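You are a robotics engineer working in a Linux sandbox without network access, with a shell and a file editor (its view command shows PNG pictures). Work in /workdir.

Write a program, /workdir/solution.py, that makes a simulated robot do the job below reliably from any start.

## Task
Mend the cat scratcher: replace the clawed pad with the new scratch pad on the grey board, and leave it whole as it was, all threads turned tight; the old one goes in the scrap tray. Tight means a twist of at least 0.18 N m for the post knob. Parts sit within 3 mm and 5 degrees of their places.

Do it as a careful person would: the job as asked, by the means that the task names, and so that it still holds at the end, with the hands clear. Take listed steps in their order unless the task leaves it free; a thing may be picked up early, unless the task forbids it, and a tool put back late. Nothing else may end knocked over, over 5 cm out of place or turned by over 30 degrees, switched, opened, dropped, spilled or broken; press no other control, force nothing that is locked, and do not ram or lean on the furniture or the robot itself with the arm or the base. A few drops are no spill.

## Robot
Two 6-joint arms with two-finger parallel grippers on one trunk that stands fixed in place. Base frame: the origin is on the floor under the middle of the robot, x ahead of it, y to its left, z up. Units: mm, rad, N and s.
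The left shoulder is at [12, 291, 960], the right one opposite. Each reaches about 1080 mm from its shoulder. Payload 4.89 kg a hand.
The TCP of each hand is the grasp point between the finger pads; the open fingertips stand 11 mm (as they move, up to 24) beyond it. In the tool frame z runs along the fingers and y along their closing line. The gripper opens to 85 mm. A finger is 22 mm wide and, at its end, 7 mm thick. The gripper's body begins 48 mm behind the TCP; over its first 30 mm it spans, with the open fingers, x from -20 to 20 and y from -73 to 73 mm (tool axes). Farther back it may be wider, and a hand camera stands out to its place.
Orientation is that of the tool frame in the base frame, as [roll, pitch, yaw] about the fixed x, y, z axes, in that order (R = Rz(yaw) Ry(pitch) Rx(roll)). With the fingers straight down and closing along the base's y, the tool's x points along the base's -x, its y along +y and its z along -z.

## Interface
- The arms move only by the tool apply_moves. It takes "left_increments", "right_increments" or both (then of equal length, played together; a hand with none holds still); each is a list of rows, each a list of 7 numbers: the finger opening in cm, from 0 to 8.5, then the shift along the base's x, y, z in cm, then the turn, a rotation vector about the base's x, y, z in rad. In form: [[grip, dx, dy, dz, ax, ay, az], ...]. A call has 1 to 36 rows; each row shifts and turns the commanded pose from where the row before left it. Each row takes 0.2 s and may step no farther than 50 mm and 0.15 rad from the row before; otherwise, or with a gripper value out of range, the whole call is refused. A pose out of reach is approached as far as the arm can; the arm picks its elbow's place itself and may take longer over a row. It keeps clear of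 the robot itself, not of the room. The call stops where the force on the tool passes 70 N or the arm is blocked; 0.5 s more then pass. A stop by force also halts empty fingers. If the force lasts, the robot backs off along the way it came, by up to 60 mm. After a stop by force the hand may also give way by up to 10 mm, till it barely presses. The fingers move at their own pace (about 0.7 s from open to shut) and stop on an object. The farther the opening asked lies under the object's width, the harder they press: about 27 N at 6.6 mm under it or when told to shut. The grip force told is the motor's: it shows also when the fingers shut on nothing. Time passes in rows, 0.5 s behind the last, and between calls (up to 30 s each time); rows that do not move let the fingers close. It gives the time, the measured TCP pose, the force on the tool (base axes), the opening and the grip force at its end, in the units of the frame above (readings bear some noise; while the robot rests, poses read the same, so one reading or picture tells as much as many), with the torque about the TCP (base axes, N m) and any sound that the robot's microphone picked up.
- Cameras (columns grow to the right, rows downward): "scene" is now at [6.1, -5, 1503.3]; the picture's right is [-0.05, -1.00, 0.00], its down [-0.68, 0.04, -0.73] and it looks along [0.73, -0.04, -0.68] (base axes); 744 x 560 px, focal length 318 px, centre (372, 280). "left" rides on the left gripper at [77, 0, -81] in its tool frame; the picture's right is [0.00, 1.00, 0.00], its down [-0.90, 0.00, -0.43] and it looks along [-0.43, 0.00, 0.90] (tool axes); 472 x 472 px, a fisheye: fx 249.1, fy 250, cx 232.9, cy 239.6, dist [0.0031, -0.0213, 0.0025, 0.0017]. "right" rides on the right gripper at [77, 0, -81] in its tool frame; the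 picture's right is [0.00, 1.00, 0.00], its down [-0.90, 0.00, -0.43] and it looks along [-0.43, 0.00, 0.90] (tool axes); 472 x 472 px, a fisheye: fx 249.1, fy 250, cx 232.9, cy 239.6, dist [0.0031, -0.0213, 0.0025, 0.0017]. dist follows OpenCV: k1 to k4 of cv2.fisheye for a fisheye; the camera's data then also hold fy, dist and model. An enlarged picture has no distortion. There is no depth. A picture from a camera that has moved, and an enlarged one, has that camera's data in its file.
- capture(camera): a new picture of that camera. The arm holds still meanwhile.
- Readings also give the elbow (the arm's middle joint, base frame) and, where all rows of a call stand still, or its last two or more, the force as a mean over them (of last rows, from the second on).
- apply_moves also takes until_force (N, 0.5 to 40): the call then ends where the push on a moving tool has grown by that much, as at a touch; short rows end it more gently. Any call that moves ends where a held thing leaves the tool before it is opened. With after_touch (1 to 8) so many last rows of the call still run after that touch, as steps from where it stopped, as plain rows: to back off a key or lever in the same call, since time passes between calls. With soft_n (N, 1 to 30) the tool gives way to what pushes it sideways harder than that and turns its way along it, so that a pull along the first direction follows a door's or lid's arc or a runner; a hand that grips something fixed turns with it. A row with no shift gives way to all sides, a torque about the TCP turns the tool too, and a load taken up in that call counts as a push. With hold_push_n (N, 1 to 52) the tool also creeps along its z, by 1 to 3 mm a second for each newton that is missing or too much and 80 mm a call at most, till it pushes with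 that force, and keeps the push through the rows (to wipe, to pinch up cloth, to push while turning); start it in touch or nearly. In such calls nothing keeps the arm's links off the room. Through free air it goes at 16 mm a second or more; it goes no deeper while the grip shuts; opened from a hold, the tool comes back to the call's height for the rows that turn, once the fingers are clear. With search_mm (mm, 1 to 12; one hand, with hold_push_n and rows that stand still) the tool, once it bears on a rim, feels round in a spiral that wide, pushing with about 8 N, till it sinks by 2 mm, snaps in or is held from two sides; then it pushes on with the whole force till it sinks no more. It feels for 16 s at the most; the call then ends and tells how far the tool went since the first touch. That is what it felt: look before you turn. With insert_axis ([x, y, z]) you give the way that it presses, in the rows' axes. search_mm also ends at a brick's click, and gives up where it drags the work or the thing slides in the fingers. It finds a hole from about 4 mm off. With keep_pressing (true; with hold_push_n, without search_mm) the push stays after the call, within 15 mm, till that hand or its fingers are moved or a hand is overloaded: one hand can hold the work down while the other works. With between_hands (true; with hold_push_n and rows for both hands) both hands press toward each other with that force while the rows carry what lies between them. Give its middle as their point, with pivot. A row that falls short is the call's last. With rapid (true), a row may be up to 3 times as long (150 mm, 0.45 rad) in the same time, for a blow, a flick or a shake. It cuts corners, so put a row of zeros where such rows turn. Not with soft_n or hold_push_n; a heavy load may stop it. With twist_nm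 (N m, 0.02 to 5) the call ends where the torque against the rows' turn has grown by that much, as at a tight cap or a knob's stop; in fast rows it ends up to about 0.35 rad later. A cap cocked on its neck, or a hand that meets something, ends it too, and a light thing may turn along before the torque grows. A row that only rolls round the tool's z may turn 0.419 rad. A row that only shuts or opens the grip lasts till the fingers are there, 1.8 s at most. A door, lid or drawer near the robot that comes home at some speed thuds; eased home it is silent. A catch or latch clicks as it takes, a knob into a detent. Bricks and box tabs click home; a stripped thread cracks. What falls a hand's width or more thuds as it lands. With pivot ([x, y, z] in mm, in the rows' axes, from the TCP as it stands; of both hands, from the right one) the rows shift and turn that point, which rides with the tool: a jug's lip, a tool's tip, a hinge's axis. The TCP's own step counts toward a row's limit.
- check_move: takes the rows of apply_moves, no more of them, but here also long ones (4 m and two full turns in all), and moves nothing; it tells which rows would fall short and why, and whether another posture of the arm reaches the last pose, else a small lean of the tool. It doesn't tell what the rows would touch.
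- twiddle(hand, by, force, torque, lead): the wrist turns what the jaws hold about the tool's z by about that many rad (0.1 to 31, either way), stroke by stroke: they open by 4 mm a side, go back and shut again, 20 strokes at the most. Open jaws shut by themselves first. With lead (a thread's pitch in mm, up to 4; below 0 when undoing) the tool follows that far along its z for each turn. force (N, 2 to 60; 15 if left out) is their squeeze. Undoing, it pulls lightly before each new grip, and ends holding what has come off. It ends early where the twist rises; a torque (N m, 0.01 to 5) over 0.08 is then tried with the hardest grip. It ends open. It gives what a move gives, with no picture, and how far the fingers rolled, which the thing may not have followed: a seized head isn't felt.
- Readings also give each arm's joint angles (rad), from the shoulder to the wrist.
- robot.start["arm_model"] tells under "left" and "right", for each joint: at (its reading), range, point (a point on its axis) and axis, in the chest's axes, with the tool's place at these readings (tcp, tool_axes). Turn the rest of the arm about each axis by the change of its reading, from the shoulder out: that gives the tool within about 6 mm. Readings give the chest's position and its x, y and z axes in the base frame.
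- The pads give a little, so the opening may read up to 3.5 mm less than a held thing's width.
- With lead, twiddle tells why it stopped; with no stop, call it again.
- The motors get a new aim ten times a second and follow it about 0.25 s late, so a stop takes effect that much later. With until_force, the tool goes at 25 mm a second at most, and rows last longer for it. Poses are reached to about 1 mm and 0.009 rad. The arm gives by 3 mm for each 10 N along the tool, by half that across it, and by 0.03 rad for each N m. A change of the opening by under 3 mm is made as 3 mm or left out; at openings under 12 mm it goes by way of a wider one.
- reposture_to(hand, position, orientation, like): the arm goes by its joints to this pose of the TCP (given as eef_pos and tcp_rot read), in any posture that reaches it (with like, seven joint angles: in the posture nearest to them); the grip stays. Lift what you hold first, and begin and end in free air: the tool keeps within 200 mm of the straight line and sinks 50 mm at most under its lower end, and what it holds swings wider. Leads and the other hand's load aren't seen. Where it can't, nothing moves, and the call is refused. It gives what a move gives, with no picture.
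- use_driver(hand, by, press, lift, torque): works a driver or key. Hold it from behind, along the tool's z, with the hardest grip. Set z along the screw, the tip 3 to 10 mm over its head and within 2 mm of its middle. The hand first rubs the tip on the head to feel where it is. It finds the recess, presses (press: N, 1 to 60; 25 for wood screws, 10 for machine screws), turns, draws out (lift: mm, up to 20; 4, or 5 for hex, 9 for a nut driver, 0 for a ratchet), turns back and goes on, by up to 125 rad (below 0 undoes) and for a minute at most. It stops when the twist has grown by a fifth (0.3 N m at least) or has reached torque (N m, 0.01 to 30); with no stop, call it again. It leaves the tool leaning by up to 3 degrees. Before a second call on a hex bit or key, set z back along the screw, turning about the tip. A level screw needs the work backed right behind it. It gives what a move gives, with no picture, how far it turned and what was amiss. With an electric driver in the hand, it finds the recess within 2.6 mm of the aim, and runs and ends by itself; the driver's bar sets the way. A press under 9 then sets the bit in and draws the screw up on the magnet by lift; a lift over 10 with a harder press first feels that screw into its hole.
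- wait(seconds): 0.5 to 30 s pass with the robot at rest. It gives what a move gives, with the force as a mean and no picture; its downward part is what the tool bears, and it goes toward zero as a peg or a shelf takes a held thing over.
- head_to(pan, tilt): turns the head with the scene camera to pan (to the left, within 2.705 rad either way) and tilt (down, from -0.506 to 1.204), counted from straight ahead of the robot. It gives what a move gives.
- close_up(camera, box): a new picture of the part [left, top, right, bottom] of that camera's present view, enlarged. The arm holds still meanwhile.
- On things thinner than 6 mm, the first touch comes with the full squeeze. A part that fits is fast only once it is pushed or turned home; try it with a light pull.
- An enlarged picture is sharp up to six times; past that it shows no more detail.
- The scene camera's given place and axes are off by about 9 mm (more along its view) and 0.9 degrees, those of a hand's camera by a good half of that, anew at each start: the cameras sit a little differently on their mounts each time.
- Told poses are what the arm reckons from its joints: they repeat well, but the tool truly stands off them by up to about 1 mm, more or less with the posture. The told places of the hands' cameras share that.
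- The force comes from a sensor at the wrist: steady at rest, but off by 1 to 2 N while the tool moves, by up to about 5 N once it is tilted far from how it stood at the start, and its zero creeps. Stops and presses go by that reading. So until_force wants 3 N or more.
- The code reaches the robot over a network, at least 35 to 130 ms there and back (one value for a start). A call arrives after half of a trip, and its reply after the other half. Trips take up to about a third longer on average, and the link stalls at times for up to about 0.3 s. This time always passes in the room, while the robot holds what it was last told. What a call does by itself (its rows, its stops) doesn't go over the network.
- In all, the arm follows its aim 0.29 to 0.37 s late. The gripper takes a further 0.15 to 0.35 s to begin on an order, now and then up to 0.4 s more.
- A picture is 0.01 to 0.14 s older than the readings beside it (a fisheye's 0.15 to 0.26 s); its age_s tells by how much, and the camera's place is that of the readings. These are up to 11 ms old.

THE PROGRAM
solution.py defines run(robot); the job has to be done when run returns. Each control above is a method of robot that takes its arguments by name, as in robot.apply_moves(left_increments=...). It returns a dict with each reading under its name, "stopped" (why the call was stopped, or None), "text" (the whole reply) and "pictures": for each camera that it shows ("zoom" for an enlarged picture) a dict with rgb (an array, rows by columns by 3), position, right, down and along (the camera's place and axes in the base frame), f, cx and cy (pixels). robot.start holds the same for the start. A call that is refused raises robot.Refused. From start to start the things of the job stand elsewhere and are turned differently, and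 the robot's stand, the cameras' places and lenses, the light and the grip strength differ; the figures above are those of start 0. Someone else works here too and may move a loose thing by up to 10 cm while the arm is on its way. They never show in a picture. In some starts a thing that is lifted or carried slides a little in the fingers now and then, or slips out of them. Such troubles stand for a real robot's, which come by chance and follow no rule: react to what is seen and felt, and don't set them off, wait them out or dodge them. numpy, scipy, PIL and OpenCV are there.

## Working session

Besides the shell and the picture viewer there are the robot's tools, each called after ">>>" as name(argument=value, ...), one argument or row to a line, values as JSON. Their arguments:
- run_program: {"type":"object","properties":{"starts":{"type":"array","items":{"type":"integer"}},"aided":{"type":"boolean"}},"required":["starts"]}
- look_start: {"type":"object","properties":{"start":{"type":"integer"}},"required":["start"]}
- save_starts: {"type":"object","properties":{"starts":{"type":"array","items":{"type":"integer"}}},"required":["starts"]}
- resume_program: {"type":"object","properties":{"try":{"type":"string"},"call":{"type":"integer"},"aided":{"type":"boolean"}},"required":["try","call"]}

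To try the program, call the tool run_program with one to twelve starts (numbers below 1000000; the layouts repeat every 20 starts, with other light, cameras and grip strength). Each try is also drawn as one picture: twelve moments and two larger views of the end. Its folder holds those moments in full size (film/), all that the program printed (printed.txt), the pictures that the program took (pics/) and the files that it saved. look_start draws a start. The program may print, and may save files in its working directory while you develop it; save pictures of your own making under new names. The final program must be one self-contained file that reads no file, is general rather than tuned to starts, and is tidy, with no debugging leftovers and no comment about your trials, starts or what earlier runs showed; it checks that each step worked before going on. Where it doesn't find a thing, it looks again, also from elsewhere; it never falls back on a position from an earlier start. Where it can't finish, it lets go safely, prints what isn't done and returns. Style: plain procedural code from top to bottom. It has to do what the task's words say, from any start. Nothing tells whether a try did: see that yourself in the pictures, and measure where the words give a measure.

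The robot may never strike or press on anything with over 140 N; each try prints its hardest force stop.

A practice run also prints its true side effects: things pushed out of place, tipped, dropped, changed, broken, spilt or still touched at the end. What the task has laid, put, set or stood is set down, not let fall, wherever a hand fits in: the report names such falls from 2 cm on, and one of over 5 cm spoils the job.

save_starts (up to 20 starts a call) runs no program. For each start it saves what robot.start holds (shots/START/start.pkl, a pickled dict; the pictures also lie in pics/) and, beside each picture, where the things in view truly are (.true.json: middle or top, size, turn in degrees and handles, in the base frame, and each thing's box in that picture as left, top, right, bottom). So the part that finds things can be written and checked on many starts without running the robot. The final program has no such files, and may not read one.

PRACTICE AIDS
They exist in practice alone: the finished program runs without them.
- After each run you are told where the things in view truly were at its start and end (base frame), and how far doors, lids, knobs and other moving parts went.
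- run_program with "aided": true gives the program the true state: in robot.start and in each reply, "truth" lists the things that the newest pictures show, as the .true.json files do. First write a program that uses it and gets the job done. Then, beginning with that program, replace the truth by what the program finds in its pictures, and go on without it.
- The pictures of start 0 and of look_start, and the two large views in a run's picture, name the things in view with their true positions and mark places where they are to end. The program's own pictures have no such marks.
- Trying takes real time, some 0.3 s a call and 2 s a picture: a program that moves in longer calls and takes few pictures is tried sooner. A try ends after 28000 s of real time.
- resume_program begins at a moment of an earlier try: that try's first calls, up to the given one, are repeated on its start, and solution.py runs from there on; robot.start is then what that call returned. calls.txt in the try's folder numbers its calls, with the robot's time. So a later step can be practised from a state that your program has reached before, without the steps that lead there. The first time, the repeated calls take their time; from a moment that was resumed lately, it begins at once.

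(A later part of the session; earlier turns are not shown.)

```bash
cd /workdir && wc -l core.py && sed -n 1,420p core.py
```

```text
1183 core.py
"""Mends the cat scratcher: takes it apart down to the clawed pad, puts that pad in the scrap
tray, fits the new one and builds the scratcher up again as it was.

Lengths are in mm, angles in rad. A thing's pose is [x, y, z, yaw, roll, pitch] of the middle of
its underside. A hand's own axes are: x the way its camera looks, y the closing line, z up the arm.
"""
from types import SimpleNamespace

import cv2
import numpy as np
from scipy.ndimage import gaussian_filter1d
from scipy.optimize import least_squares
from scipy.spatial.transform import Rotation

# The robot.
SIDE = {"left": 1, "right": -1}
TOOL_TO_HAND = Rotation.from_euler("xyz", [np.pi, 0, np.pi])
UP = np.array([0.0, 0.0, 1.0])
SHUT_FINGERTIPS = 24.0
ROLL_RANGE = 2.8
FINGER_ROOM = 20.0
GENTLE, HARD = 5.5, 14.0  # How far under a thing's width the fingers are told to shut.
GIVE = 0.55  # How far the arm gives along the tool for each newton.

# The scratcher. job.post is the knob's seat, on the post's axis.
BASE_RADIUS = 105.0
SEAT_HEIGHT = 194.0
STUD_LENGTH = 14.0
THREAD_PITCH = 1.25
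THREAD_LENGTH = 8.0
TIGHT_TWIST = 0.28

job = SimpleNamespace()


class Retry(Exception):
    """The step in hand did not work and has to begin again with a fresh look."""


class GiveUp(Exception):
    """The job cannot be finished."""


# ---------------------------------------------------------------- shapes

def solid(profile, half=(0, 0)):
    """Points on rings of (radius, height), drawn apart by half into a rounded box."""
    angle = (np.arange(72) + 0.5) * np.pi / 36
    ring = np.c_[np.cos(angle), np.sin(angle)]
    return np.vstack([np.c_[r * ring + np.sign(ring) * half, np.full(72, z)] for r, z in profile])


KNOB_SHAPE = [(solid([(19, 0), (19, 22), (10, 30.7)]), "red")]
CAP_SHAPE = KNOB_SHAPE + [(solid([(26, -14), (26, 0)]), "teal")]
COLLAR_SHAPE = [(solid([(26, 0), (26, 14)]), "teal")]
PAD_SHAPE = [(solid([(27, 0), (27, 30)], (48, 0)), "tan"), (solid([(12.75, 30)]), "hole")]
STUD_SHAPE = [(solid([(4, -1), (4, 13.3), (3.4, 14)]), "steel")]
TRAY_SHAPE = [(solid([(10, 0), (10, 35)], (94, 59)), "red")]


def new_thing(name, shape, grip_height=0.0, offsets=(0.0,), roughness=1.0):
    """A thing to find and move. grip is where the TCP holds it, from the middle of its underside,
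    and offsets are the places along it where it can be held, the best first."""
    length, width, height = shape[0][0].max(0)
    radius = width if width < 30 else 10
    return SimpleNamespace(name=name, shape=shape, colour=shape[0][1], roughness=roughness,
                           grip=np.array([offsets[0], 0, grip_height]), offsets=list(offsets),
                           radius=radius, height=height, is_round=length < width + 1,
                           half=np.array([length, width]) - radius, pose=None, on_post=False,
                           seat=None, yaw=0.0, beneath=0.0)


def new_pad(name):
    return new_thing(name, PAD_SHAPE, 26, (35.0, 0.0, -35.0))


def wrap(angle, period=2 * np.pi):
    return (angle + period / 2) % period - period / 2


def about_z(yaw):
    return Rotation.from_rotvec(yaw * UP)


def upright(position, yaw=0.0):
    return np.array([*position, yaw, 0, 0], float)


def turn_of(pose):
    return Rotation.from_rotvec([pose[4], pose[5], 0]) * about_z(pose[3])


def placed(points, pose):
    return turn_of(pose).apply(points) + pose[:3]


def apart(a, b):
    """Level distance."""
    return np.linalg.norm(np.asarray(a)[..., :2] - np.asarray(b)[..., :2], axis=-1)


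def gap_to(points, thing, pose):
    """Level distance of points from a thing's outline, below zero within it."""
    local = (points[..., :2] - pose[:2]) @ about_z(pose[3]).as_matrix()[:2, :2]
    return np.linalg.norm(np.maximum(np.abs(local) - thing.half, 0), axis=-1) - thing.radius


# ---------------------------------------------------------------- pictures

def view_of(picture):
    return SimpleNamespace(
        rgb=np.asarray(picture["rgb"], np.float32), eye=np.array(picture["position"], float),
        axes=np.array([picture["right"], picture["down"], picture["along"]], float),
        focal=np.array([picture["f"], picture.get("fy", picture["f"])]),
        middle=np.array([picture["cx"], picture["cy"]]),
        fisheye=picture["dist"] if picture.get("model") == "fisheye" else None)


def corrected(view, error):
    """The view with its camera shifted and turned by error, given in the camera's axes."""
    view = SimpleNamespace(**vars(view))
    view.eye = view.eye + error[:3] @ view.axes
    view.axes = Rotation.from_rotvec(error[3:]).as_matrix() @ view.axes
    return view


def project(view, points):
    local = (np.asarray(points, float) - view.eye) @ view.axes.T
    aside = np.hypot(local[..., 0], local[..., 1]) + 1e-9
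    angle = np.arctan2(aside, local[..., 2])
    if view.fisheye is None:
        spread = np.tan(np.minimum(angle, 1.5))
    else:
        spread = angle * (1 + sum(k * angle ** (2 * i + 2) for i, k in enumerate(view.fisheye)))
    return view.middle + view.focal * local[..., :2] * (spread / aside)[..., None]


def ray_through(view, pixel):
    offset = (pixel - view.middle) / view.focal
    spread = np.linalg.norm(offset) + 1e-9
    ray = np.r_[offset, 1 if view.fisheye is None else spread / np.tan(spread)] @ view.axes
    return ray / np.linalg.norm(ray)


def colours_at(view, pixels):
    pixels = pixels.astype(np.float32)
    return cv2.remap(view.rgb, pixels[..., 0], pixels[..., 1], cv2.INTER_LINEAR)


def tint(rgb, colour):
    """How much of a colour there is, whatever the brightness."""
    r, g, b = np.moveaxis(np.log(rgb + 12), -1, 0)
    return {"red": r - g, "teal": g - r, "warm": r - b,
            "tan": np.clip(g - b, 0.25, 0.55), "steel": -np.hypot(r - g, g - b)}[colour]


def plan_view(view, centre, radius, cell):
    """A level grid of points round centre, and the colours seen at them."""
    steps = np.arange(-radius, radius + cell / 2, cell)
    grid = np.stack(np.meshgrid(centre[0] + steps, centre[1] + steps, centre[2], indexing="ij"), -1)[:, :, 0]
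    return grid, colours_at(view, project(view, grid))


def outline(view, cloud, pose):
    """Points spread along a convex solid's outline, their pixels and the outward normals there."""
    world = placed(cloud, pose)
    rays = world - view.eye
    ahead = rays.mean(0) / np.linalg.norm(rays.mean(0))
    flat = rays @ np.linalg.svd(ahead[None])[2][1:].T / (rays @ ahead)[:, None]
    hull = cv2.convexHull(np.float32(1000 * flat), returnPoints=False)[:, 0]
    hull = np.append(hull, hull[0])
    run = np.r_[0, np.cumsum(np.linalg.norm(np.diff(project(view, world[hull]), axis=0), axis=1) + 1e-6)]
    marks = np.linspace(0, run[-1], 120, endpoint=False)
    points = np.stack([np.interp(marks, run, cloud[hull, k]) for k in range(3)], 1)
    pixels = project(view, placed(points, pose))
    along = np.roll(pixels, -1, 0) - np.roll(pixels, 1, 0)
    normals = along[:, ::-1] * [1, -1] / (np.linalg.norm(along, axis=1)[:, None] + 1e-9)
    return points, pixels, normals * np.sign(np.sum(normals * (pixels - pixels.mean(0))))


def edges(view, cloud, colour, pose, reach):
    """For each outline point, the best edge of the right colour within reach pixels, and its weight."""
    points, pixels, normals = outline(view, cloud, pose)
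    count = int(2 * reach) + 3
    steps = np.arange(-count - 8, count + 9) / 2
    strips = colours_at(view, pixels[:, None] + steps[:, None] * normals[:, None])
    soft = gaussian_filter1d(strips, 2, axis=1)
    inner, outer = soft[:, 2:-14], soft[:, 14:-2]
    strength = np.linalg.norm(gaussian_filter1d(strips, 2, axis=1, order=1), axis=2)[:, 8:-8]
    strength /= soft.mean((1, 2))[:, None] + 20
    if colour in ("tan", "hole"):
        strength *= np.clip((tint(inner if colour == "tan" else outer, "warm") - 0.25) / 0.2, 0, 1)
    else:
        strength *= np.clip((tint(inner, colour) - tint(outer, colour)) / 0.25, 0, 1)
    best = np.clip(np.argmax(strength * np.exp(-2 * (steps[8:-8] / count) ** 2), axis=1), 1, 2 * count - 1)
    before, peak, after = (strength[np.arange(len(best)), best + k] for k in (-1, 0, 1))
    shift = steps[8 + best] + 0.25 * np.clip((after - before) / np.maximum(2 * peak - before - after, 1e-9), -2, 2)
    inside = np.all((pixels > 4) & (pixels < np.array(view.rgb.shape[1::-1]) - 5), axis=1)
    return points, pixels + shift[:, None] * normals, normals, np.clip(peak / 0.03 - 0.15, 0, 1) * inside


def fit(view, shape, guess, leeway, reach, roughness=1.0, hidden=None):
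    """Fits a shape's outline to the picture's edges. leeway tells how far each figure of the pose
    may be off. Returns the pose and the share of the outline that the edges bear out."""
    guess, leeway = np.array(guess, float), np.array(leeway, float)
    free = leeway > 0
    pose = guess.copy()
    scale = view.focal[0] / np.linalg.norm(guess[:3] + shape[0][0].mean(0) - view.eye)
    for span in np.maximum([reach, reach, reach / 2, reach / 4, 0], roughness) * scale:
        found = [edges(view, cloud, colour, pose, span) for cloud, colour in shape]
        points, pixels, normals, weights = (np.concatenate(column) for column in zip(*found))
        shown = np.ones(len(points), bool) if hidden is None else ~hidden(placed(points, pose))
        weights = weights * shown

        def gaps(change):
            pose[free] = guess[free] + change * leeway[free]
            return np.sum((project(view, placed(points, pose)) - pixels) * normals, axis=1)

        def cost(change):
            misses = gaps(change) / max(span / 5, 0.5)
            return np.r_[np.sign(misses) * np.sqrt(weights * np.log1p(misses ** 2)), change]

        left = gaps(least_squares(cost, (pose - guess)[free] / leeway[free], max_nfev=12).x)
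    return pose, np.sum(weights * (np.abs(left) < max(0.5 * roughness * scale, 1))) / max(shown.sum(), 1)


def best_fit(fits):
    return max(fits, key=lambda result: result[1])


def spot_cap(view):
    """The knob's seat, from the largest red blob on a teal one that has their shape; else None."""
    redness = tint(cv2.GaussianBlur(view.rgb, (0, 0), 1), "red")
    redness -= np.median(redness)
    from_teal = cv2.distanceTransform(np.uint8(redness > -0.3), cv2.DIST_L2, 3)
    count, labels, stats, middles = cv2.connectedComponentsWithStats(np.uint8(redness > 0.4))
    for blob in sorted(range(1, count), key=lambda i: -stats[i, cv2.CC_STAT_AREA])[:12]:
        area = stats[blob, cv2.CC_STAT_AREA]
        if area > 30 and np.mean(from_teal[labels == blob] < 3 + np.sqrt(area) / 10) > 0.03:
            guess = view.eye + ray_through(view, middles[blob]) * view.focal[0] * np.sqrt(1400 / area) - 14 * UP
            pose, support = fit(view, CAP_SHAPE, upright(guess), [40, 40, 40, 0, 0, 0], 10)
            if support > 0.5 and pose[2] > 300:
                return pose[:3]
    return None


def likely_poses(view, thing, centre, radius):
    """Where, within radius and at centre's height, a patch has the thing's colour and outline."""
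    size = np.linalg.norm(thing.half) + thing.radius + 15
    grid, rgb = plan_view(view, centre + 0.7 * thing.height * UP, radius + size, 3)
    steps = np.arange(-(size // 3), size // 3 + 1) * 3
    patch = np.stack(np.meshgrid(steps, steps, indexing="ij"), -1)
    yaws = [0] if thing.is_round else np.arange(24) * np.pi / 24
    shade, scores = tint(rgb, thing.colour), []
    for yaw in yaws:
        gap = gap_to(patch, thing, upright([0, 0, 0], yaw))
        within, around = gap < -2, (gap > 3) & (gap < 14)
        scores.append(cv2.filter2D(shade, -1, within / within.sum() - around / around.sum()))
    score = np.max(scores, axis=0) * (apart(grid, centre) < radius)
    poses, least = [], max(0.06, 0.4 * score.max())
    while len(poses) < 10 and score.max() > least:
        peak = np.unravel_index(np.argmax(score), score.shape)
        poses.append(upright([*grid[peak][:2], centre[2]], yaws[np.argmax([s[peak] for s in scores])]))
        score[apart(grid, grid[peak]) < 55] = 0
    return poses


def is_clawed(view, pose):
    """Whether the top of the pad at pose is crossed by dark scratches."""
    grid = np.stack(np.meshgrid(np.arange(-62, 63), np.arange(-16, 17), 30.0, indexing="ij"), -1)[:, :, 0]
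    light = colours_at(view, project(view, placed(grid.reshape(-1, 3), pose)).reshape(125, 33, 2)).sum(2) + 30
    light = cv2.GaussianBlur(light, (0, 0), 0.7)
    scratched = light < 0.86 * cv2.morphologyEx(light, cv2.MORPH_CLOSE, np.ones((7, 1)))
    return max(scratched[:34].mean(), scratched[-34:].mean()) > 0.06


def map_bare_table(view):
    """Notes for each point of the table round the scratcher how far it is from any edge or thing."""
    grid, rgb = plan_view(view, [*job.post[:2], job.table], 700, 4)
    rgb = cv2.GaussianBlur(rgb, (0, 0), 1)
    looks = np.dstack([np.log(rgb.sum(2) + 30), tint(rgb, "red"), tint(rgb, "warm")])
    close = apart(grid, job.post) < 2 * BASE_RADIUS
    table = np.median(looks[close & (looks[..., 0] >= np.median(looks[close, 0]))], axis=0)
    bare = np.all(np.abs(looks - table) < [0.5, 0.1, 0.3], axis=2) & (np.hypot(*np.gradient(looks[..., 0])) < 0.07)

    def joined_to_scratcher(width):
        band = bare & (np.abs(grid[..., 1] - job.post[1]) < width)
        labels = cv2.connectedComponents(np.uint8(band), connectivity=4)[1]
        return np.isin(labels, np.flatnonzero(np.bincount(labels[band & close], minlength=1) > 100))

    # The floor can look like the table, and so does the table's front face.
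    bare = joined_to_scratcher(520) & (grid[..., 0] > grid[joined_to_scratcher(300), 0].min(initial=job.post[0]) - 10)
    bare[4:] &= bare[:-4].copy()
    job.grid = grid
    job.room = 4 * cv2.distanceTransform(np.pad(np.uint8(bare), 1), cv2.DIST_L2, 5)[1:-1, 1:-1]


# ---------------------------------------------------------------- arms

def hand_pose(hand):
    turn = Rotation.from_euler("xyz", job.reading[hand + "_tcp_rot"]) * TOOL_TO_HAND
    return np.array(job.reading[hand + "_eef_pos"], float), turn


def shoulder(hand):
    return np.array(job.reading["chest position"]) + [60, 420 * SIDE[hand], 0]


def spare_reach(hand, position):
    """How much farther than this a hand that points down could go."""
    rise = position[2] + 242 - shoulder(hand)[2]
    return np.hypot(np.sqrt(816 ** 2 - rise ** 2) + 100, 133) - apart(position, shoulder(hand))


def within_reach(hand, position):
    """The position, drawn toward the shoulder as far as need be."""
    inward = (shoulder(hand) - position) * [1, 1, 0] / apart(position, shoulder(hand))
    return position + inward * max(0, 8 - spare_reach(hand, position))


def easy_yaw(hand, position):
    """The hand's yaw with the last joint in the middle of its range."""
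    x, y, _ = position[:3] - shoulder(hand)
    return np.arctan2(y, x) + SIDE[hand] * np.arcsin(133 / np.hypot(x, y))


def yaw_and_lean(hand, position, turn):
    x, y, _ = turn.apply([0, 1, 0])
    middle = easy_yaw(hand, position)
    yaw = middle + wrap(np.arctan2(-x, y) - middle)
    return yaw, (turn * about_z(-yaw)).as_rotvec()


def is_gripping(hand):
    return job.reading[hand + "_gripper_force"] > 4


def play(hand, steps, **options):
    """Plays (shift, turn) steps. Returns whether they were cut short; raises Retry if a load is lost."""
    rows = [[float(v) for v in (job.opening[hand] / 10, *np.divide(shift, 10), *turn)] for shift, turn in steps]
    for first in range(0, len(rows), 36):
        job.reading = job.robot.apply_moves(**{hand + "_increments": rows[first:first + 36]}, **options)
        stopped = bool(job.reading["stopped"])
        if stopped:
            break
    if job.held:
        if stopped:
            job.reading = job.robot.wait(seconds=0.5)
        if not is_gripping(hand):
            lost, job.held = job.held, None
            lost.pose = np.r_[hand_pose(hand)[0][:2], lost.pose[2:]]
            raise Retry(f"the {lost.name} left the fingers")
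    return stopped


def still(count):
    return [(0 * UP, 0 * UP)] * count


def move(hand, position, turn=None, step=40, **options):
    """Goes straight to a pose. Returns whether a touch that was watched for ended the move."""
    here, now = hand_pose(hand)
    yaw, lean = yaw_and_lean(hand, here, now)
    end_yaw, end_lean = (yaw, lean) if turn is None else yaw_and_lean(hand, position, turn)
    swing = abs(end_yaw - yaw) + np.linalg.norm(end_lean - lean)
    count = int(max(np.linalg.norm(position - here) / step, swing / 0.14)) + 1
    path = [Rotation.from_rotvec(lean + (end_lean - lean) * k) * about_z(yaw + (end_yaw - yaw) * k)
            for k in np.linspace(0, 1, count + 1)]
    steps = [((position - here) / count, (b * a.inv()).as_rotvec()) for a, b in zip(path, path[1:])]
    stopped = play(hand, steps + still(0 if options else 2), **options)
    if stopped and not options:
        raise Retry("the arm was stopped on its way")
    return stopped


def settle_at(hand, position, turn):
    """Goes to a pose and takes out what is left of the arm's error."""
    for _ in range(3):
        move(hand, position, turn)
        if apart(hand_pose(hand)[0], position) < 0.35:
            break


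def move_to_height(hand, height, step=40, **options):
    return move(hand, np.r_[hand_pose(hand)[0][:2], height], step=step, **options)


def roll_to(hand, yaw):
    angle = yaw - yaw_and_lean(hand, *hand_pose(hand))[0]
    count = int(abs(angle) / 0.4) + 1
    play(hand, [(0 * UP, UP * angle / count)] * count + still(1))


def set_fingers(hand, opening):
    job.opening[hand] = opening
    play(hand, still(1))


def go_home(hand):
    home = shoulder(hand) + [340, 180 * SIDE[hand], 100]
    if apart(hand_pose(hand)[0], home) > 10:
        if hand_pose(hand)[0][2] < job.clear - 3:
            move_to_height(hand, job.clear)
        job.opening[hand] = 85
        move(hand, home, about_z(0.5 * SIDE[hand]))


def fly(hand, position, turn):
    """Goes to a pose over the top of everything, with the other arm out of the way."""
    if job.hand != hand:
        go_home(job.hand)
        job.hand = hand
    here = hand_pose(hand)[0]
    if apart(here, position) > 25 or (hand_pose(hand)[1] * turn.inv()).magnitude() > 0.3:
        if here[2] < job.clear - 3:
            move(hand, within_reach(hand, np.r_[here[:2], job.clear]))
        move(hand, within_reach(hand, np.r_[position[:2], max(position[2], job.clear)]), turn)
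    move(hand, position, turn)
```

```bash
cd /workdir && sed -n 420,820p core.py
```

```text
def look(camera, point=None, radius=None):
    """A picture from the corrected camera; with point and radius, an enlarged one of that part."""
    if point is None:
        picture = job.robot.capture(camera=camera)["pictures"][camera]
        job.whole[camera] = view_of(picture)
    else:
        whole = job.whole[camera]
        if camera in SIDE:
            position, turn = hand_pose(camera)
            whole.eye, whole.axes = position + turn.apply(job.mount[camera][0]), turn.apply(job.mount[camera][1])
        centre = project(corrected(whole, job.error[camera]), point)
        size = whole.focal[0] * np.arctan(radius / np.linalg.norm(point - whole.eye))
        centre = np.clip(centre, size, np.array(whole.rgb.shape[1::-1]) - 1 - size)
        box = [int(v) for v in (*(centre - size), *(centre + size))]
        picture = job.robot.close_up(camera=camera, box=box)["pictures"]["zoom"]
    return corrected(view_of(picture), job.error[camera])


# ---------------------------------------------------------------- finding things

def sight_cap(hand):
    """Sights the knob from several sides. Returns the views, each with the seat as it showed it."""
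    job.opening[hand] = 85
    yaw = easy_yaw(hand, job.post)
    fly(hand, within_reach(hand, job.post + about_z(yaw).apply([-40, 0, 140])), about_z(yaw))
    seat = spot_cap(look(hand))
    if seat is None:
        raise Retry("the knob is not in the hand camera's view")
    sightings = []
    for shift, roll in [(None, 0), (70, 0), (-70, 0), (0, -2.2), (0, 2.2), (0, 0)]:
        if shift is not None:
            move(hand, within_reach(hand, seat + about_z(yaw).apply([0, shift, 75])), about_z(yaw + roll))
        view = look(hand, seat + 10 * UP, 60)
        seen = spot_cap(view)
        if seen is not None:
            sightings.append((view, seen))
    return sightings


def solve_camera(sightings, height, height_error):
    """The camera's mounting error and the seat's place that make the sightings agree.
    A sighting that will not agree, as when a finger hides part of the knob, is left out."""
    def misses(x):
        rows = [x[:3] / 20, x[3:6] / 0.03, [0.3 * (x[8] - height) / height_error]]
        for view, seat in sightings:
            true = corrected(view, x[:6])
            seen = view.axes @ (seat - view.eye)
            miss = true.axes @ (x[6:] - true.eye) - seen
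            rows.append(miss - 0.6 * seen * (miss @ seen) / (seen @ seen))
        return np.concatenate(rows)

    sightings = list(sightings)
    while len(sightings) >= 4:
        result = least_squares(misses, np.r_[np.zeros(6), sightings[-1][1]])
        left = np.linalg.norm(result.fun[7:].reshape(-1, 3), axis=1)
        if left.max() < 1.5:
            return result.x[:6], result.x[6:]
        sightings.pop(np.argmax(left))
    raise Retry("the sightings of the knob disagree")


def survey():
    """Finds the scratcher, sets the cameras right on its knob and maps the table."""
    job.error = {camera: np.zeros(6) for camera in job.whole}
    for hand in SIDE:
        go_home(hand)
    for pan, tilt in [(0, 0.75), (0.3, 0.6), (-0.3, 0.6), (0, 1.0)]:
        job.reading = job.robot.head_to(pan=pan, tilt=tilt)
        scene = look("scene")
        seat = spot_cap(scene)
        seat = None if seat is None else spot_cap(look("scene", seat, 90))
        if seat is not None:
            break
    else:
        raise Retry("the scratcher is not in view")
    job.post, job.clear = seat, seat[2] + 90
    other, main = sorted(SIDE, key=lambda hand: spare_reach(hand, seat))
    sightings = {hand: sight_cap(hand) for hand in (other, main)}

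    # The pictures leave the height open, so the shut fingers feel for the knob's top.
    post = solve_camera(sightings[main], seat[2], 20)[1]
    touch = post + (job.knob.height + SHUT_FINGERTIPS) * UP
    move(main, touch + 25 * UP)
    set_fingers(main, 0)
    if not move(main, touch - 25 * UP, step=1.5, until_force=4):
        raise Retry("the fingers did not meet the knob")
    height = hand_pose(main)[0][2] - job.knob.height - SHUT_FINGERTIPS
    job.clear, job.table = height + 64, height - SEAT_HEIGHT
    move_to_height(main, job.clear + 5)
    for hand in (other, main):
        job.error[hand], job.post = solve_camera(sightings[hand], height, 0.3)
    job.main = main
    job.error["scene"][:3] = scene.axes @ (job.post - seat)
    scene = corrected(scene, job.error["scene"])
    map_bare_table(scene)
    for thing in (job.tray, job.new):
        seek(scene, thing, job.post, 600)


def refit(view, thing, guess, reach=8):
    """Fits a thing that lies loose near guess."""
    lean = 0.1 if thing.shape is PAD_SHAPE else 0.01
    pose, support = fit(view, thing.shape, guess, [15, 15, 5, 0.15 * (not thing.is_round), lean, lean],
                        reach, thing.roughness)
    if thing.roughness > 1:  # A rough outline tells the thing's distance badly.
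        pose = fit(view, thing.shape, np.r_[pose[:2], guess[2], pose[3], 0, 0],
                   [15, 15, 0.2, 0.15, 0, 0], reach, thing.roughness)[0]
    return pose, support


def seek(view, thing, centre, radius):
    """Looks for a loose thing in a view, and notes the best match, the nearer to where it was the better."""
    others = [t for t in job.things if t is not thing and t.shape is thing.shape and t.pose is not None]
    matches = []
    for rank, guess in enumerate(likely_poses(view, thing, np.r_[centre[:2], job.table + 3], radius)):
        pose, support = best_fit([refit(view, thing, guess, reach) for reach in (12, 4)])
        lies_free = -15 < pose[2] - job.table < 45 and apart(pose, job.post) > 70
        near = max(spare_reach(hand, pose[:3] + 120 * UP) for hand in SIDE) > -35
        if support > 0.72 and lies_free and near and all(apart(pose, other.pose) > 30 for other in others):
            strayed = 0 if thing.pose is None else apart(pose, thing.pose)
            matches.append((pose, support - 0.02 * rank - strayed / 2000))
    if matches:
        thing.pose, thing.on_post = best_fit(matches)[0], False
    return bool(matches)


def locate(thing):
    """Looks for a loose thing: where it was last, then with the head, then all round the scratcher."""
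    ring = [job.post + about_z(angle).apply([250, 0, 0]) for angle in (2, -2, 1, -1, 3.1)]
    for spot in ([] if thing.pose is None else [thing.pose]) + [None] + ring:
        if spot is None:
            go_home(job.hand)
            found = (seek(look("scene"), thing, job.post, 600)
                     and seek(look("scene", thing.pose[:3], 200), thing, thing.pose, 50))
        else:
            above = np.r_[spot[:2], job.clear]
            hand = max(SIDE, key=lambda h: min(spare_reach(h, above), 0) + (h == job.hand))
            job.opening[hand] = 85
            fly(hand, within_reach(hand, above), about_z(easy_yaw(hand, above)))
            found = seek(look(hand), thing, spot, 300)
        if found:
            return
    raise GiveUp(f"the {thing.name} is nowhere to be seen")


def sight_stud(hand):
    """Notes where the bare stud stands. Returns whether it was seen near where it was."""
    view = look(hand, job.post + 7 * UP, 30)
    guesses = [job.post + [x, y, 0] for x in (0, -6, 6) for y in (0, -6, 6)]
    pose, support = best_fit([fit(view, STUD_SHAPE, upright(guess), [5, 5, 0, 0, 0, 0], 3) for guess in guesses])
    if support > 0.55:
        job.post = pose[:3]
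    return support > 0.55


def find_post(hand):
    """Finds the stud again from above when the scratcher has been moved."""
    base = new_thing("base", [(solid([(BASE_RADIUS, 0), (BASE_RADIUS, 30)]), "tan")], roughness=4)
    base.radius, base.half = BASE_RADIUS, np.zeros(2)
    for side in (140, -140, 0):
        yaw = easy_yaw(hand, job.post)
        fly(hand, within_reach(hand, job.post + about_z(yaw).apply([40, side, 120])), about_z(yaw))
        view, before = look(hand), job.post
        for guess in likely_poses(view, base, np.r_[before[:2], job.table], 160)[:2]:
            job.post = np.r_[fit(view, base.shape, guess, [20, 20, 0, 0, 0, 0], 25, 4)[0][:2], before[2]]
            if sight_stud(hand):
                return
        job.post = before
    raise GiveUp("the post is nowhere to be seen")


def fit_on_post(view, thing, height, yaws):
    """Fits a thing that sits on the post at that height, from each of the yaws."""
    leeway = [0.5, 0.5, 0, 0.3, 0, 0] if not thing.is_round else [2, 2, 2, 0, 0, 0]
    return best_fit([fit(view, thing.shape[:1], upright([*job.post[:2], height], yaw), leeway, 9,
                         1.5 * thing.roughness) for yaw in yaws])


def study_post(hand, thing):
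    """Looks whether a thing is uppermost on the post, and notes its pose if so. Returns the view."""
    job.opening[hand] = 85
    for _ in range(3):
        yaw = easy_yaw(hand, job.post) if thing.pose is None else grip_yaw(hand, thing, thing.pose)[0]
        above = np.r_[job.post[:2], job.clear] + about_z(yaw).apply(thing.grip * [1, 0, 0])
        fly(hand, within_reach(hand, above), about_z(yaw))
        if thing is not job.knob and not sight_stud(hand):
            find_post(hand)
            continue
        view = look(hand)
        pose, support = fit_on_post(view, thing, thing.seat, [0] if thing.is_round else np.arange(12) * np.pi / 12)
        as_noted = thing.on_post and not thing.is_round and abs(wrap(pose[3] - thing.pose[3], np.pi)) < 0.1
        thing.on_post = support > (0.3 if as_noted else 0.45)
        if not thing.on_post:
            return view
        thing.pose = pose
        if thing.is_round or abs(wrap(pose[3] - yaw, np.pi)) < 0.1:
            return view
    raise Retry(f"the {thing.name} could not be seen squarely")


def yaw_beneath(view, pad):
    """The yaw of the pad that crosses under this one."""
    rough = new_thing("pad", PAD_SHAPE, roughness=3)
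    return fit_on_post(view, rough, pad.seat - pad.height, pad.pose[3] + np.radians([60, 75, 90, 105, 120]))[0][3]


# ---------------------------------------------------------------- moving things

def room_at(points, but):
    """Level distance of points from the scratcher's base and from the loose things but one."""
    gaps = [gap_to(points, t, t.pose) for t in job.things if t is not but and t.pose is not None and not t.on_post]
    return np.min([apart(points, job.post) - BASE_RADIUS] + gaps, axis=0)


def grip_yaw(hand, thing, pose):
    """The best yaw for a hand that holds a thing at pose, and the reach it then has to spare."""
    middle = easy_yaw(hand, pose)
    yaws = middle + (np.linspace(-2.6, 2.6, 21) if thing.is_round else wrap(pose[3] - middle + np.array([0, np.pi])))
    options = []
    for yaw in yaws[np.abs(yaws - middle) < ROLL_RANGE - 0.1]:
        tcp = upright(pose[:3] + about_z(yaw).apply(thing.grip), yaw)
        on_post = apart(pose, job.post) < 15
        spare = spare_reach(hand, np.r_[tcp[:2], job.clear if on_post else tcp[2] + 100])
        merit = min(spare, 25) - 3 * abs(yaw - middle)
        if not on_post:
            fingers = placed([[0, side * (thing.radius + 15), 0] for side in (-1, 1)], tcp)
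            camera_and_body = placed([[-90, 0, 0], [0, 60, 0], [0, -60, 0]], tcp)
            merit += min(room_at(fingers, thing).min(), 20) + min(apart(camera_and_body, job.post).min(), 115)
        options.append((merit, yaw, spare))
    return max(options)[1:]


def reaches(hand, thing, pose):
    return grip_yaw(hand, thing, pose)[1] > 8


def choose_hand(thing, poses):
    """Sets where a thing is to be held, and returns a hand that then reaches it at all these poses."""
    deep = any(apart(pose, job.post) < 15 for pose in poses) and job.post[2] - thing.seat > 55
    for thing.grip[0] in thing.offsets:
        if deep and thing.grip[0] == 0:
            continue  # The stud would meet the gripper's body.
        for hand in sorted(SIDE, key=lambda hand: hand != job.main):
            if all(reaches(hand, thing, pose) for pose in poses):
                return hand
    return None


def choose_spot(thing, hands):
    """A bare spot beside or before the scratcher, for a thing that all these hands must reach; else None."""
    def least_along(room, reach):
        shifts = [np.rint(about_z(yaw).apply([k * reach / 4, 0, 0])[:2]).astype(int) for k in (-1, 0, 1)]
        return np.min([np.roll(room, shift, (0, 1)) for shift in shifts], axis=0)

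    room = np.min([room_at(job.grid, thing)] + [gap_to(job.grid, job.new, pose) for pose in job.kept_free], axis=0)
    usable = job.grid[..., 0] < job.post[0] + 70
    for hand in hands:
        stretch = apart(job.grid, shoulder(hand))
        usable &= (stretch > 450) & (stretch < spare_reach(hand, np.r_[shoulder(hand)[:2], job.clear]) - 10)
    options = []
    for yaw in [0] if thing.is_round else np.arange(12) * np.pi / 12:
        for_fingers = least_along(room, thing.half[0]) - thing.radius - FINGER_ROOM
        on_table = least_along(job.room, thing.half[0] / 2) - thing.radius
        merit = np.minimum(np.minimum(for_fingers, on_table), 25) - apart(job.grid, job.post) / 25
        merit[~usable | (for_fingers < -10) | (on_table < 2)] = -np.inf
        cell = np.unravel_index(np.argmax(merit), merit.shape)
        options.append((upright(job.grid[cell], yaw), merit[cell]))
    spot, merit = best_fit(options)
    return None if np.isinf(merit) else spot


def take(hand, thing):
    """Grips a thing and lifts it clear."""
    for _ in range(4):
        before = thing.pose
        if thing.on_post:
            study_post(hand, thing)
            seen = thing.on_post
        else:
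            yaw = grip_yaw(hand, thing, before)[0]
            job.opening[hand] = 85
            fly(hand, before[:3] + about_z(yaw).apply(thing.grip) + 85 * UP, about_z(yaw))
            seen = seek(look(hand), thing, before, 130)
        if not seen or not reaches(hand, thing, thing.pose):
            raise Retry(f"the {thing.name} is not where it was")
        if apart(before, thing.pose) < 8 and (thing.is_round or abs(wrap(before[3] - thing.pose[3], np.pi)) < 0.1):
            break
    else:
        raise Retry(f"the {thing.name} does not keep its place")

    if thing.on_post or not thing.is_round:
        yaw = grip_yaw(hand, thing, thing.pose)[0]
    turn = about_z(yaw)
    end = np.sign(np.cos(yaw - thing.pose[3]))
    grip_point = placed(thing.grip * [end, 1, 1], thing.pose)
    job.opening[hand] = 2 * thing.radius + 18
    settle_at(hand, np.r_[grip_point[:2], max(grip_point[2] + 45, hand_pose(hand)[0][2] * thing.on_post)], turn)
    blocked = move_to_height(hand, grip_point[2], step=5, until_force=6)
    move(hand, hand_pose(hand)[0] + 3 * UP if blocked else grip_point, turn)
    view, leeway = look(hand), [5, 5, 2, 0.1 * (not thing.is_round), 0, 0]
    pose, support = best_fit([fit(view, thing.shape[:1], thing.pose, leeway, reach, 1.5 * thing.roughness)
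                              for reach in (6, 2)])
    if blocked or support < 0.45 or apart(pose, thing.pose) > 3 + 2 * thing.roughness:
        if blocked:
            thing.offsets.append(thing.offsets.pop(0))
        raise Retry(f"the fingers did not get round the {thing.name}")
    set_fingers(hand, 2 * thing.radius - GENTLE)
    if job.reading[hand + "_gripper_force"] < 15.5:
        set_fingers(hand, job.opening[hand] - 3)
    job.held = thing
    if thing.on_post:
        lift_off_post(hand)
    else:
        move_to_height(hand, grip_point[2] + 50, step=15)


def lift_off_post(hand):
    """Draws the held thing up off the post; if it jams, it is put back and let go."""
    thing, height = job.held, hand_pose(hand)[0][2]
    if move_to_height(hand, job.clear, step=4, until_force=6):
        move_to_height(hand, height, step=4, until_force=5)
        let_go(hand)
        raise Retry(f"the {thing.name} sticks on the post")


def pose_in_hand(hand):
    """The pose of the held thing in the hand's own axes; it may have slid since it was gripped."""
    thing = job.held
    position, turn = hand_pose(hand)
    view = look(hand, position - 10 * UP, 48) if thing.is_round else look(hand)
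    view.eye, view.axes = turn.inv().apply(view.eye - position), turn.inv().apply(view.axes)

    def behind_fingers(points):
        return (points[:, 0] > -13) & (np.abs(points[:, 1]) > thing.radius - 9) | (points[:, 0] > 50)

    # The fingers hide the knob's sides, so its outline does not tell its pitch.
    leeway = [8, 1, 3, 0.03 * (not thing.is_round), 0, 0.1 * (thing is not job.knob)]
    pose, support = fit(view, thing.shape, upright(-thing.grip), leeway, 8, thing.roughness, behind_fingers)
    if support < 0.7:
        pitches = (0,) if thing is job.knob else (0, -0.25, 0.25, -0.55, 0.55)
        guesses = [[*Rotation.from_rotvec([0, pitch, 0]).apply(slide - thing.grip), 0, 0, pitch]
                   for pitch in pitches for slide in ([0, 0, 0], [-10, 0, 0], [10, 0, 0], [0, 0, -10])]
        other, more = best_fit([fit(view, thing.shape, guess, leeway, 8, thing.roughness, behind_fingers)
                                for guess in guesses])
        if more > support + 0.05:
            pose, support = other, more
    return pose if support > 0.4 else upright(-thing.grip)


def hand_pose_for(goal, yaw, in_hand):
    """The pose of a hand that brings the thing it holds upright to the goal."""
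    turn = about_z(yaw) * turn_of(in_hand).inv()
    return goal[:3] - turn.apply(in_hand[:3]), turn


def let_go(hand):
    opening, job.held = 2 * job.held.radius + 18, None
    set_fingers(hand, opening)


def lower_onto(hand, goal, yaw):
    """Sets the held thing down from just over the goal. Returns whether it came to rest there."""
    thing = job.held
    position, turn = hand_pose_for(goal, yaw, pose_in_hand(hand))
    above = np.r_[position[:2], hand_pose(hand)[0][2]]
    move(hand, above, turn)
    touched = move(hand, position - 12 * UP, step=3, until_force=7)
    if not touched or hand_pose(hand)[0][2] > position[2] + 8:
        move(hand, above)
        return False
    let_go(hand)
    thing.pose, thing.on_post = upright(goal[:3], yaw), False
    job.opening[hand] = 2 * thing.radius + 18
    move_to_height(hand, position[2] + 85, step=20)
    if not seek(look(hand), thing, goal, 60):
        raise Retry(f"the {thing.name} is not where it was put")
    return True


def park(hand, spot=None):
    """Sets the held thing down on a bare spot of the table."""
    thing = job.held
    for _ in range(3):
        spot = choose_spot(thing, [hand]) if spot is None else spot
        if spot is None:
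            break
        yaw = grip_yaw(hand, thing, spot)[0]
        fly(hand, spot[:3] + about_z(yaw).apply(thing.grip) + 35 * UP, about_z(yaw))
        if lower_onto(hand, spot, yaw):
            return
        job.kept_free.append(spot)
        spot = None
    raise GiveUp(f"the {thing.name} cannot be set down")


def scrap(hand):
    """Lays the held pad in the scrap tray."""
    pad, tray = job.held, job.tray
    for side in (1, -1, 1, -1):
        yaw = grip_yaw(hand, pad, tray.pose)[0]
```

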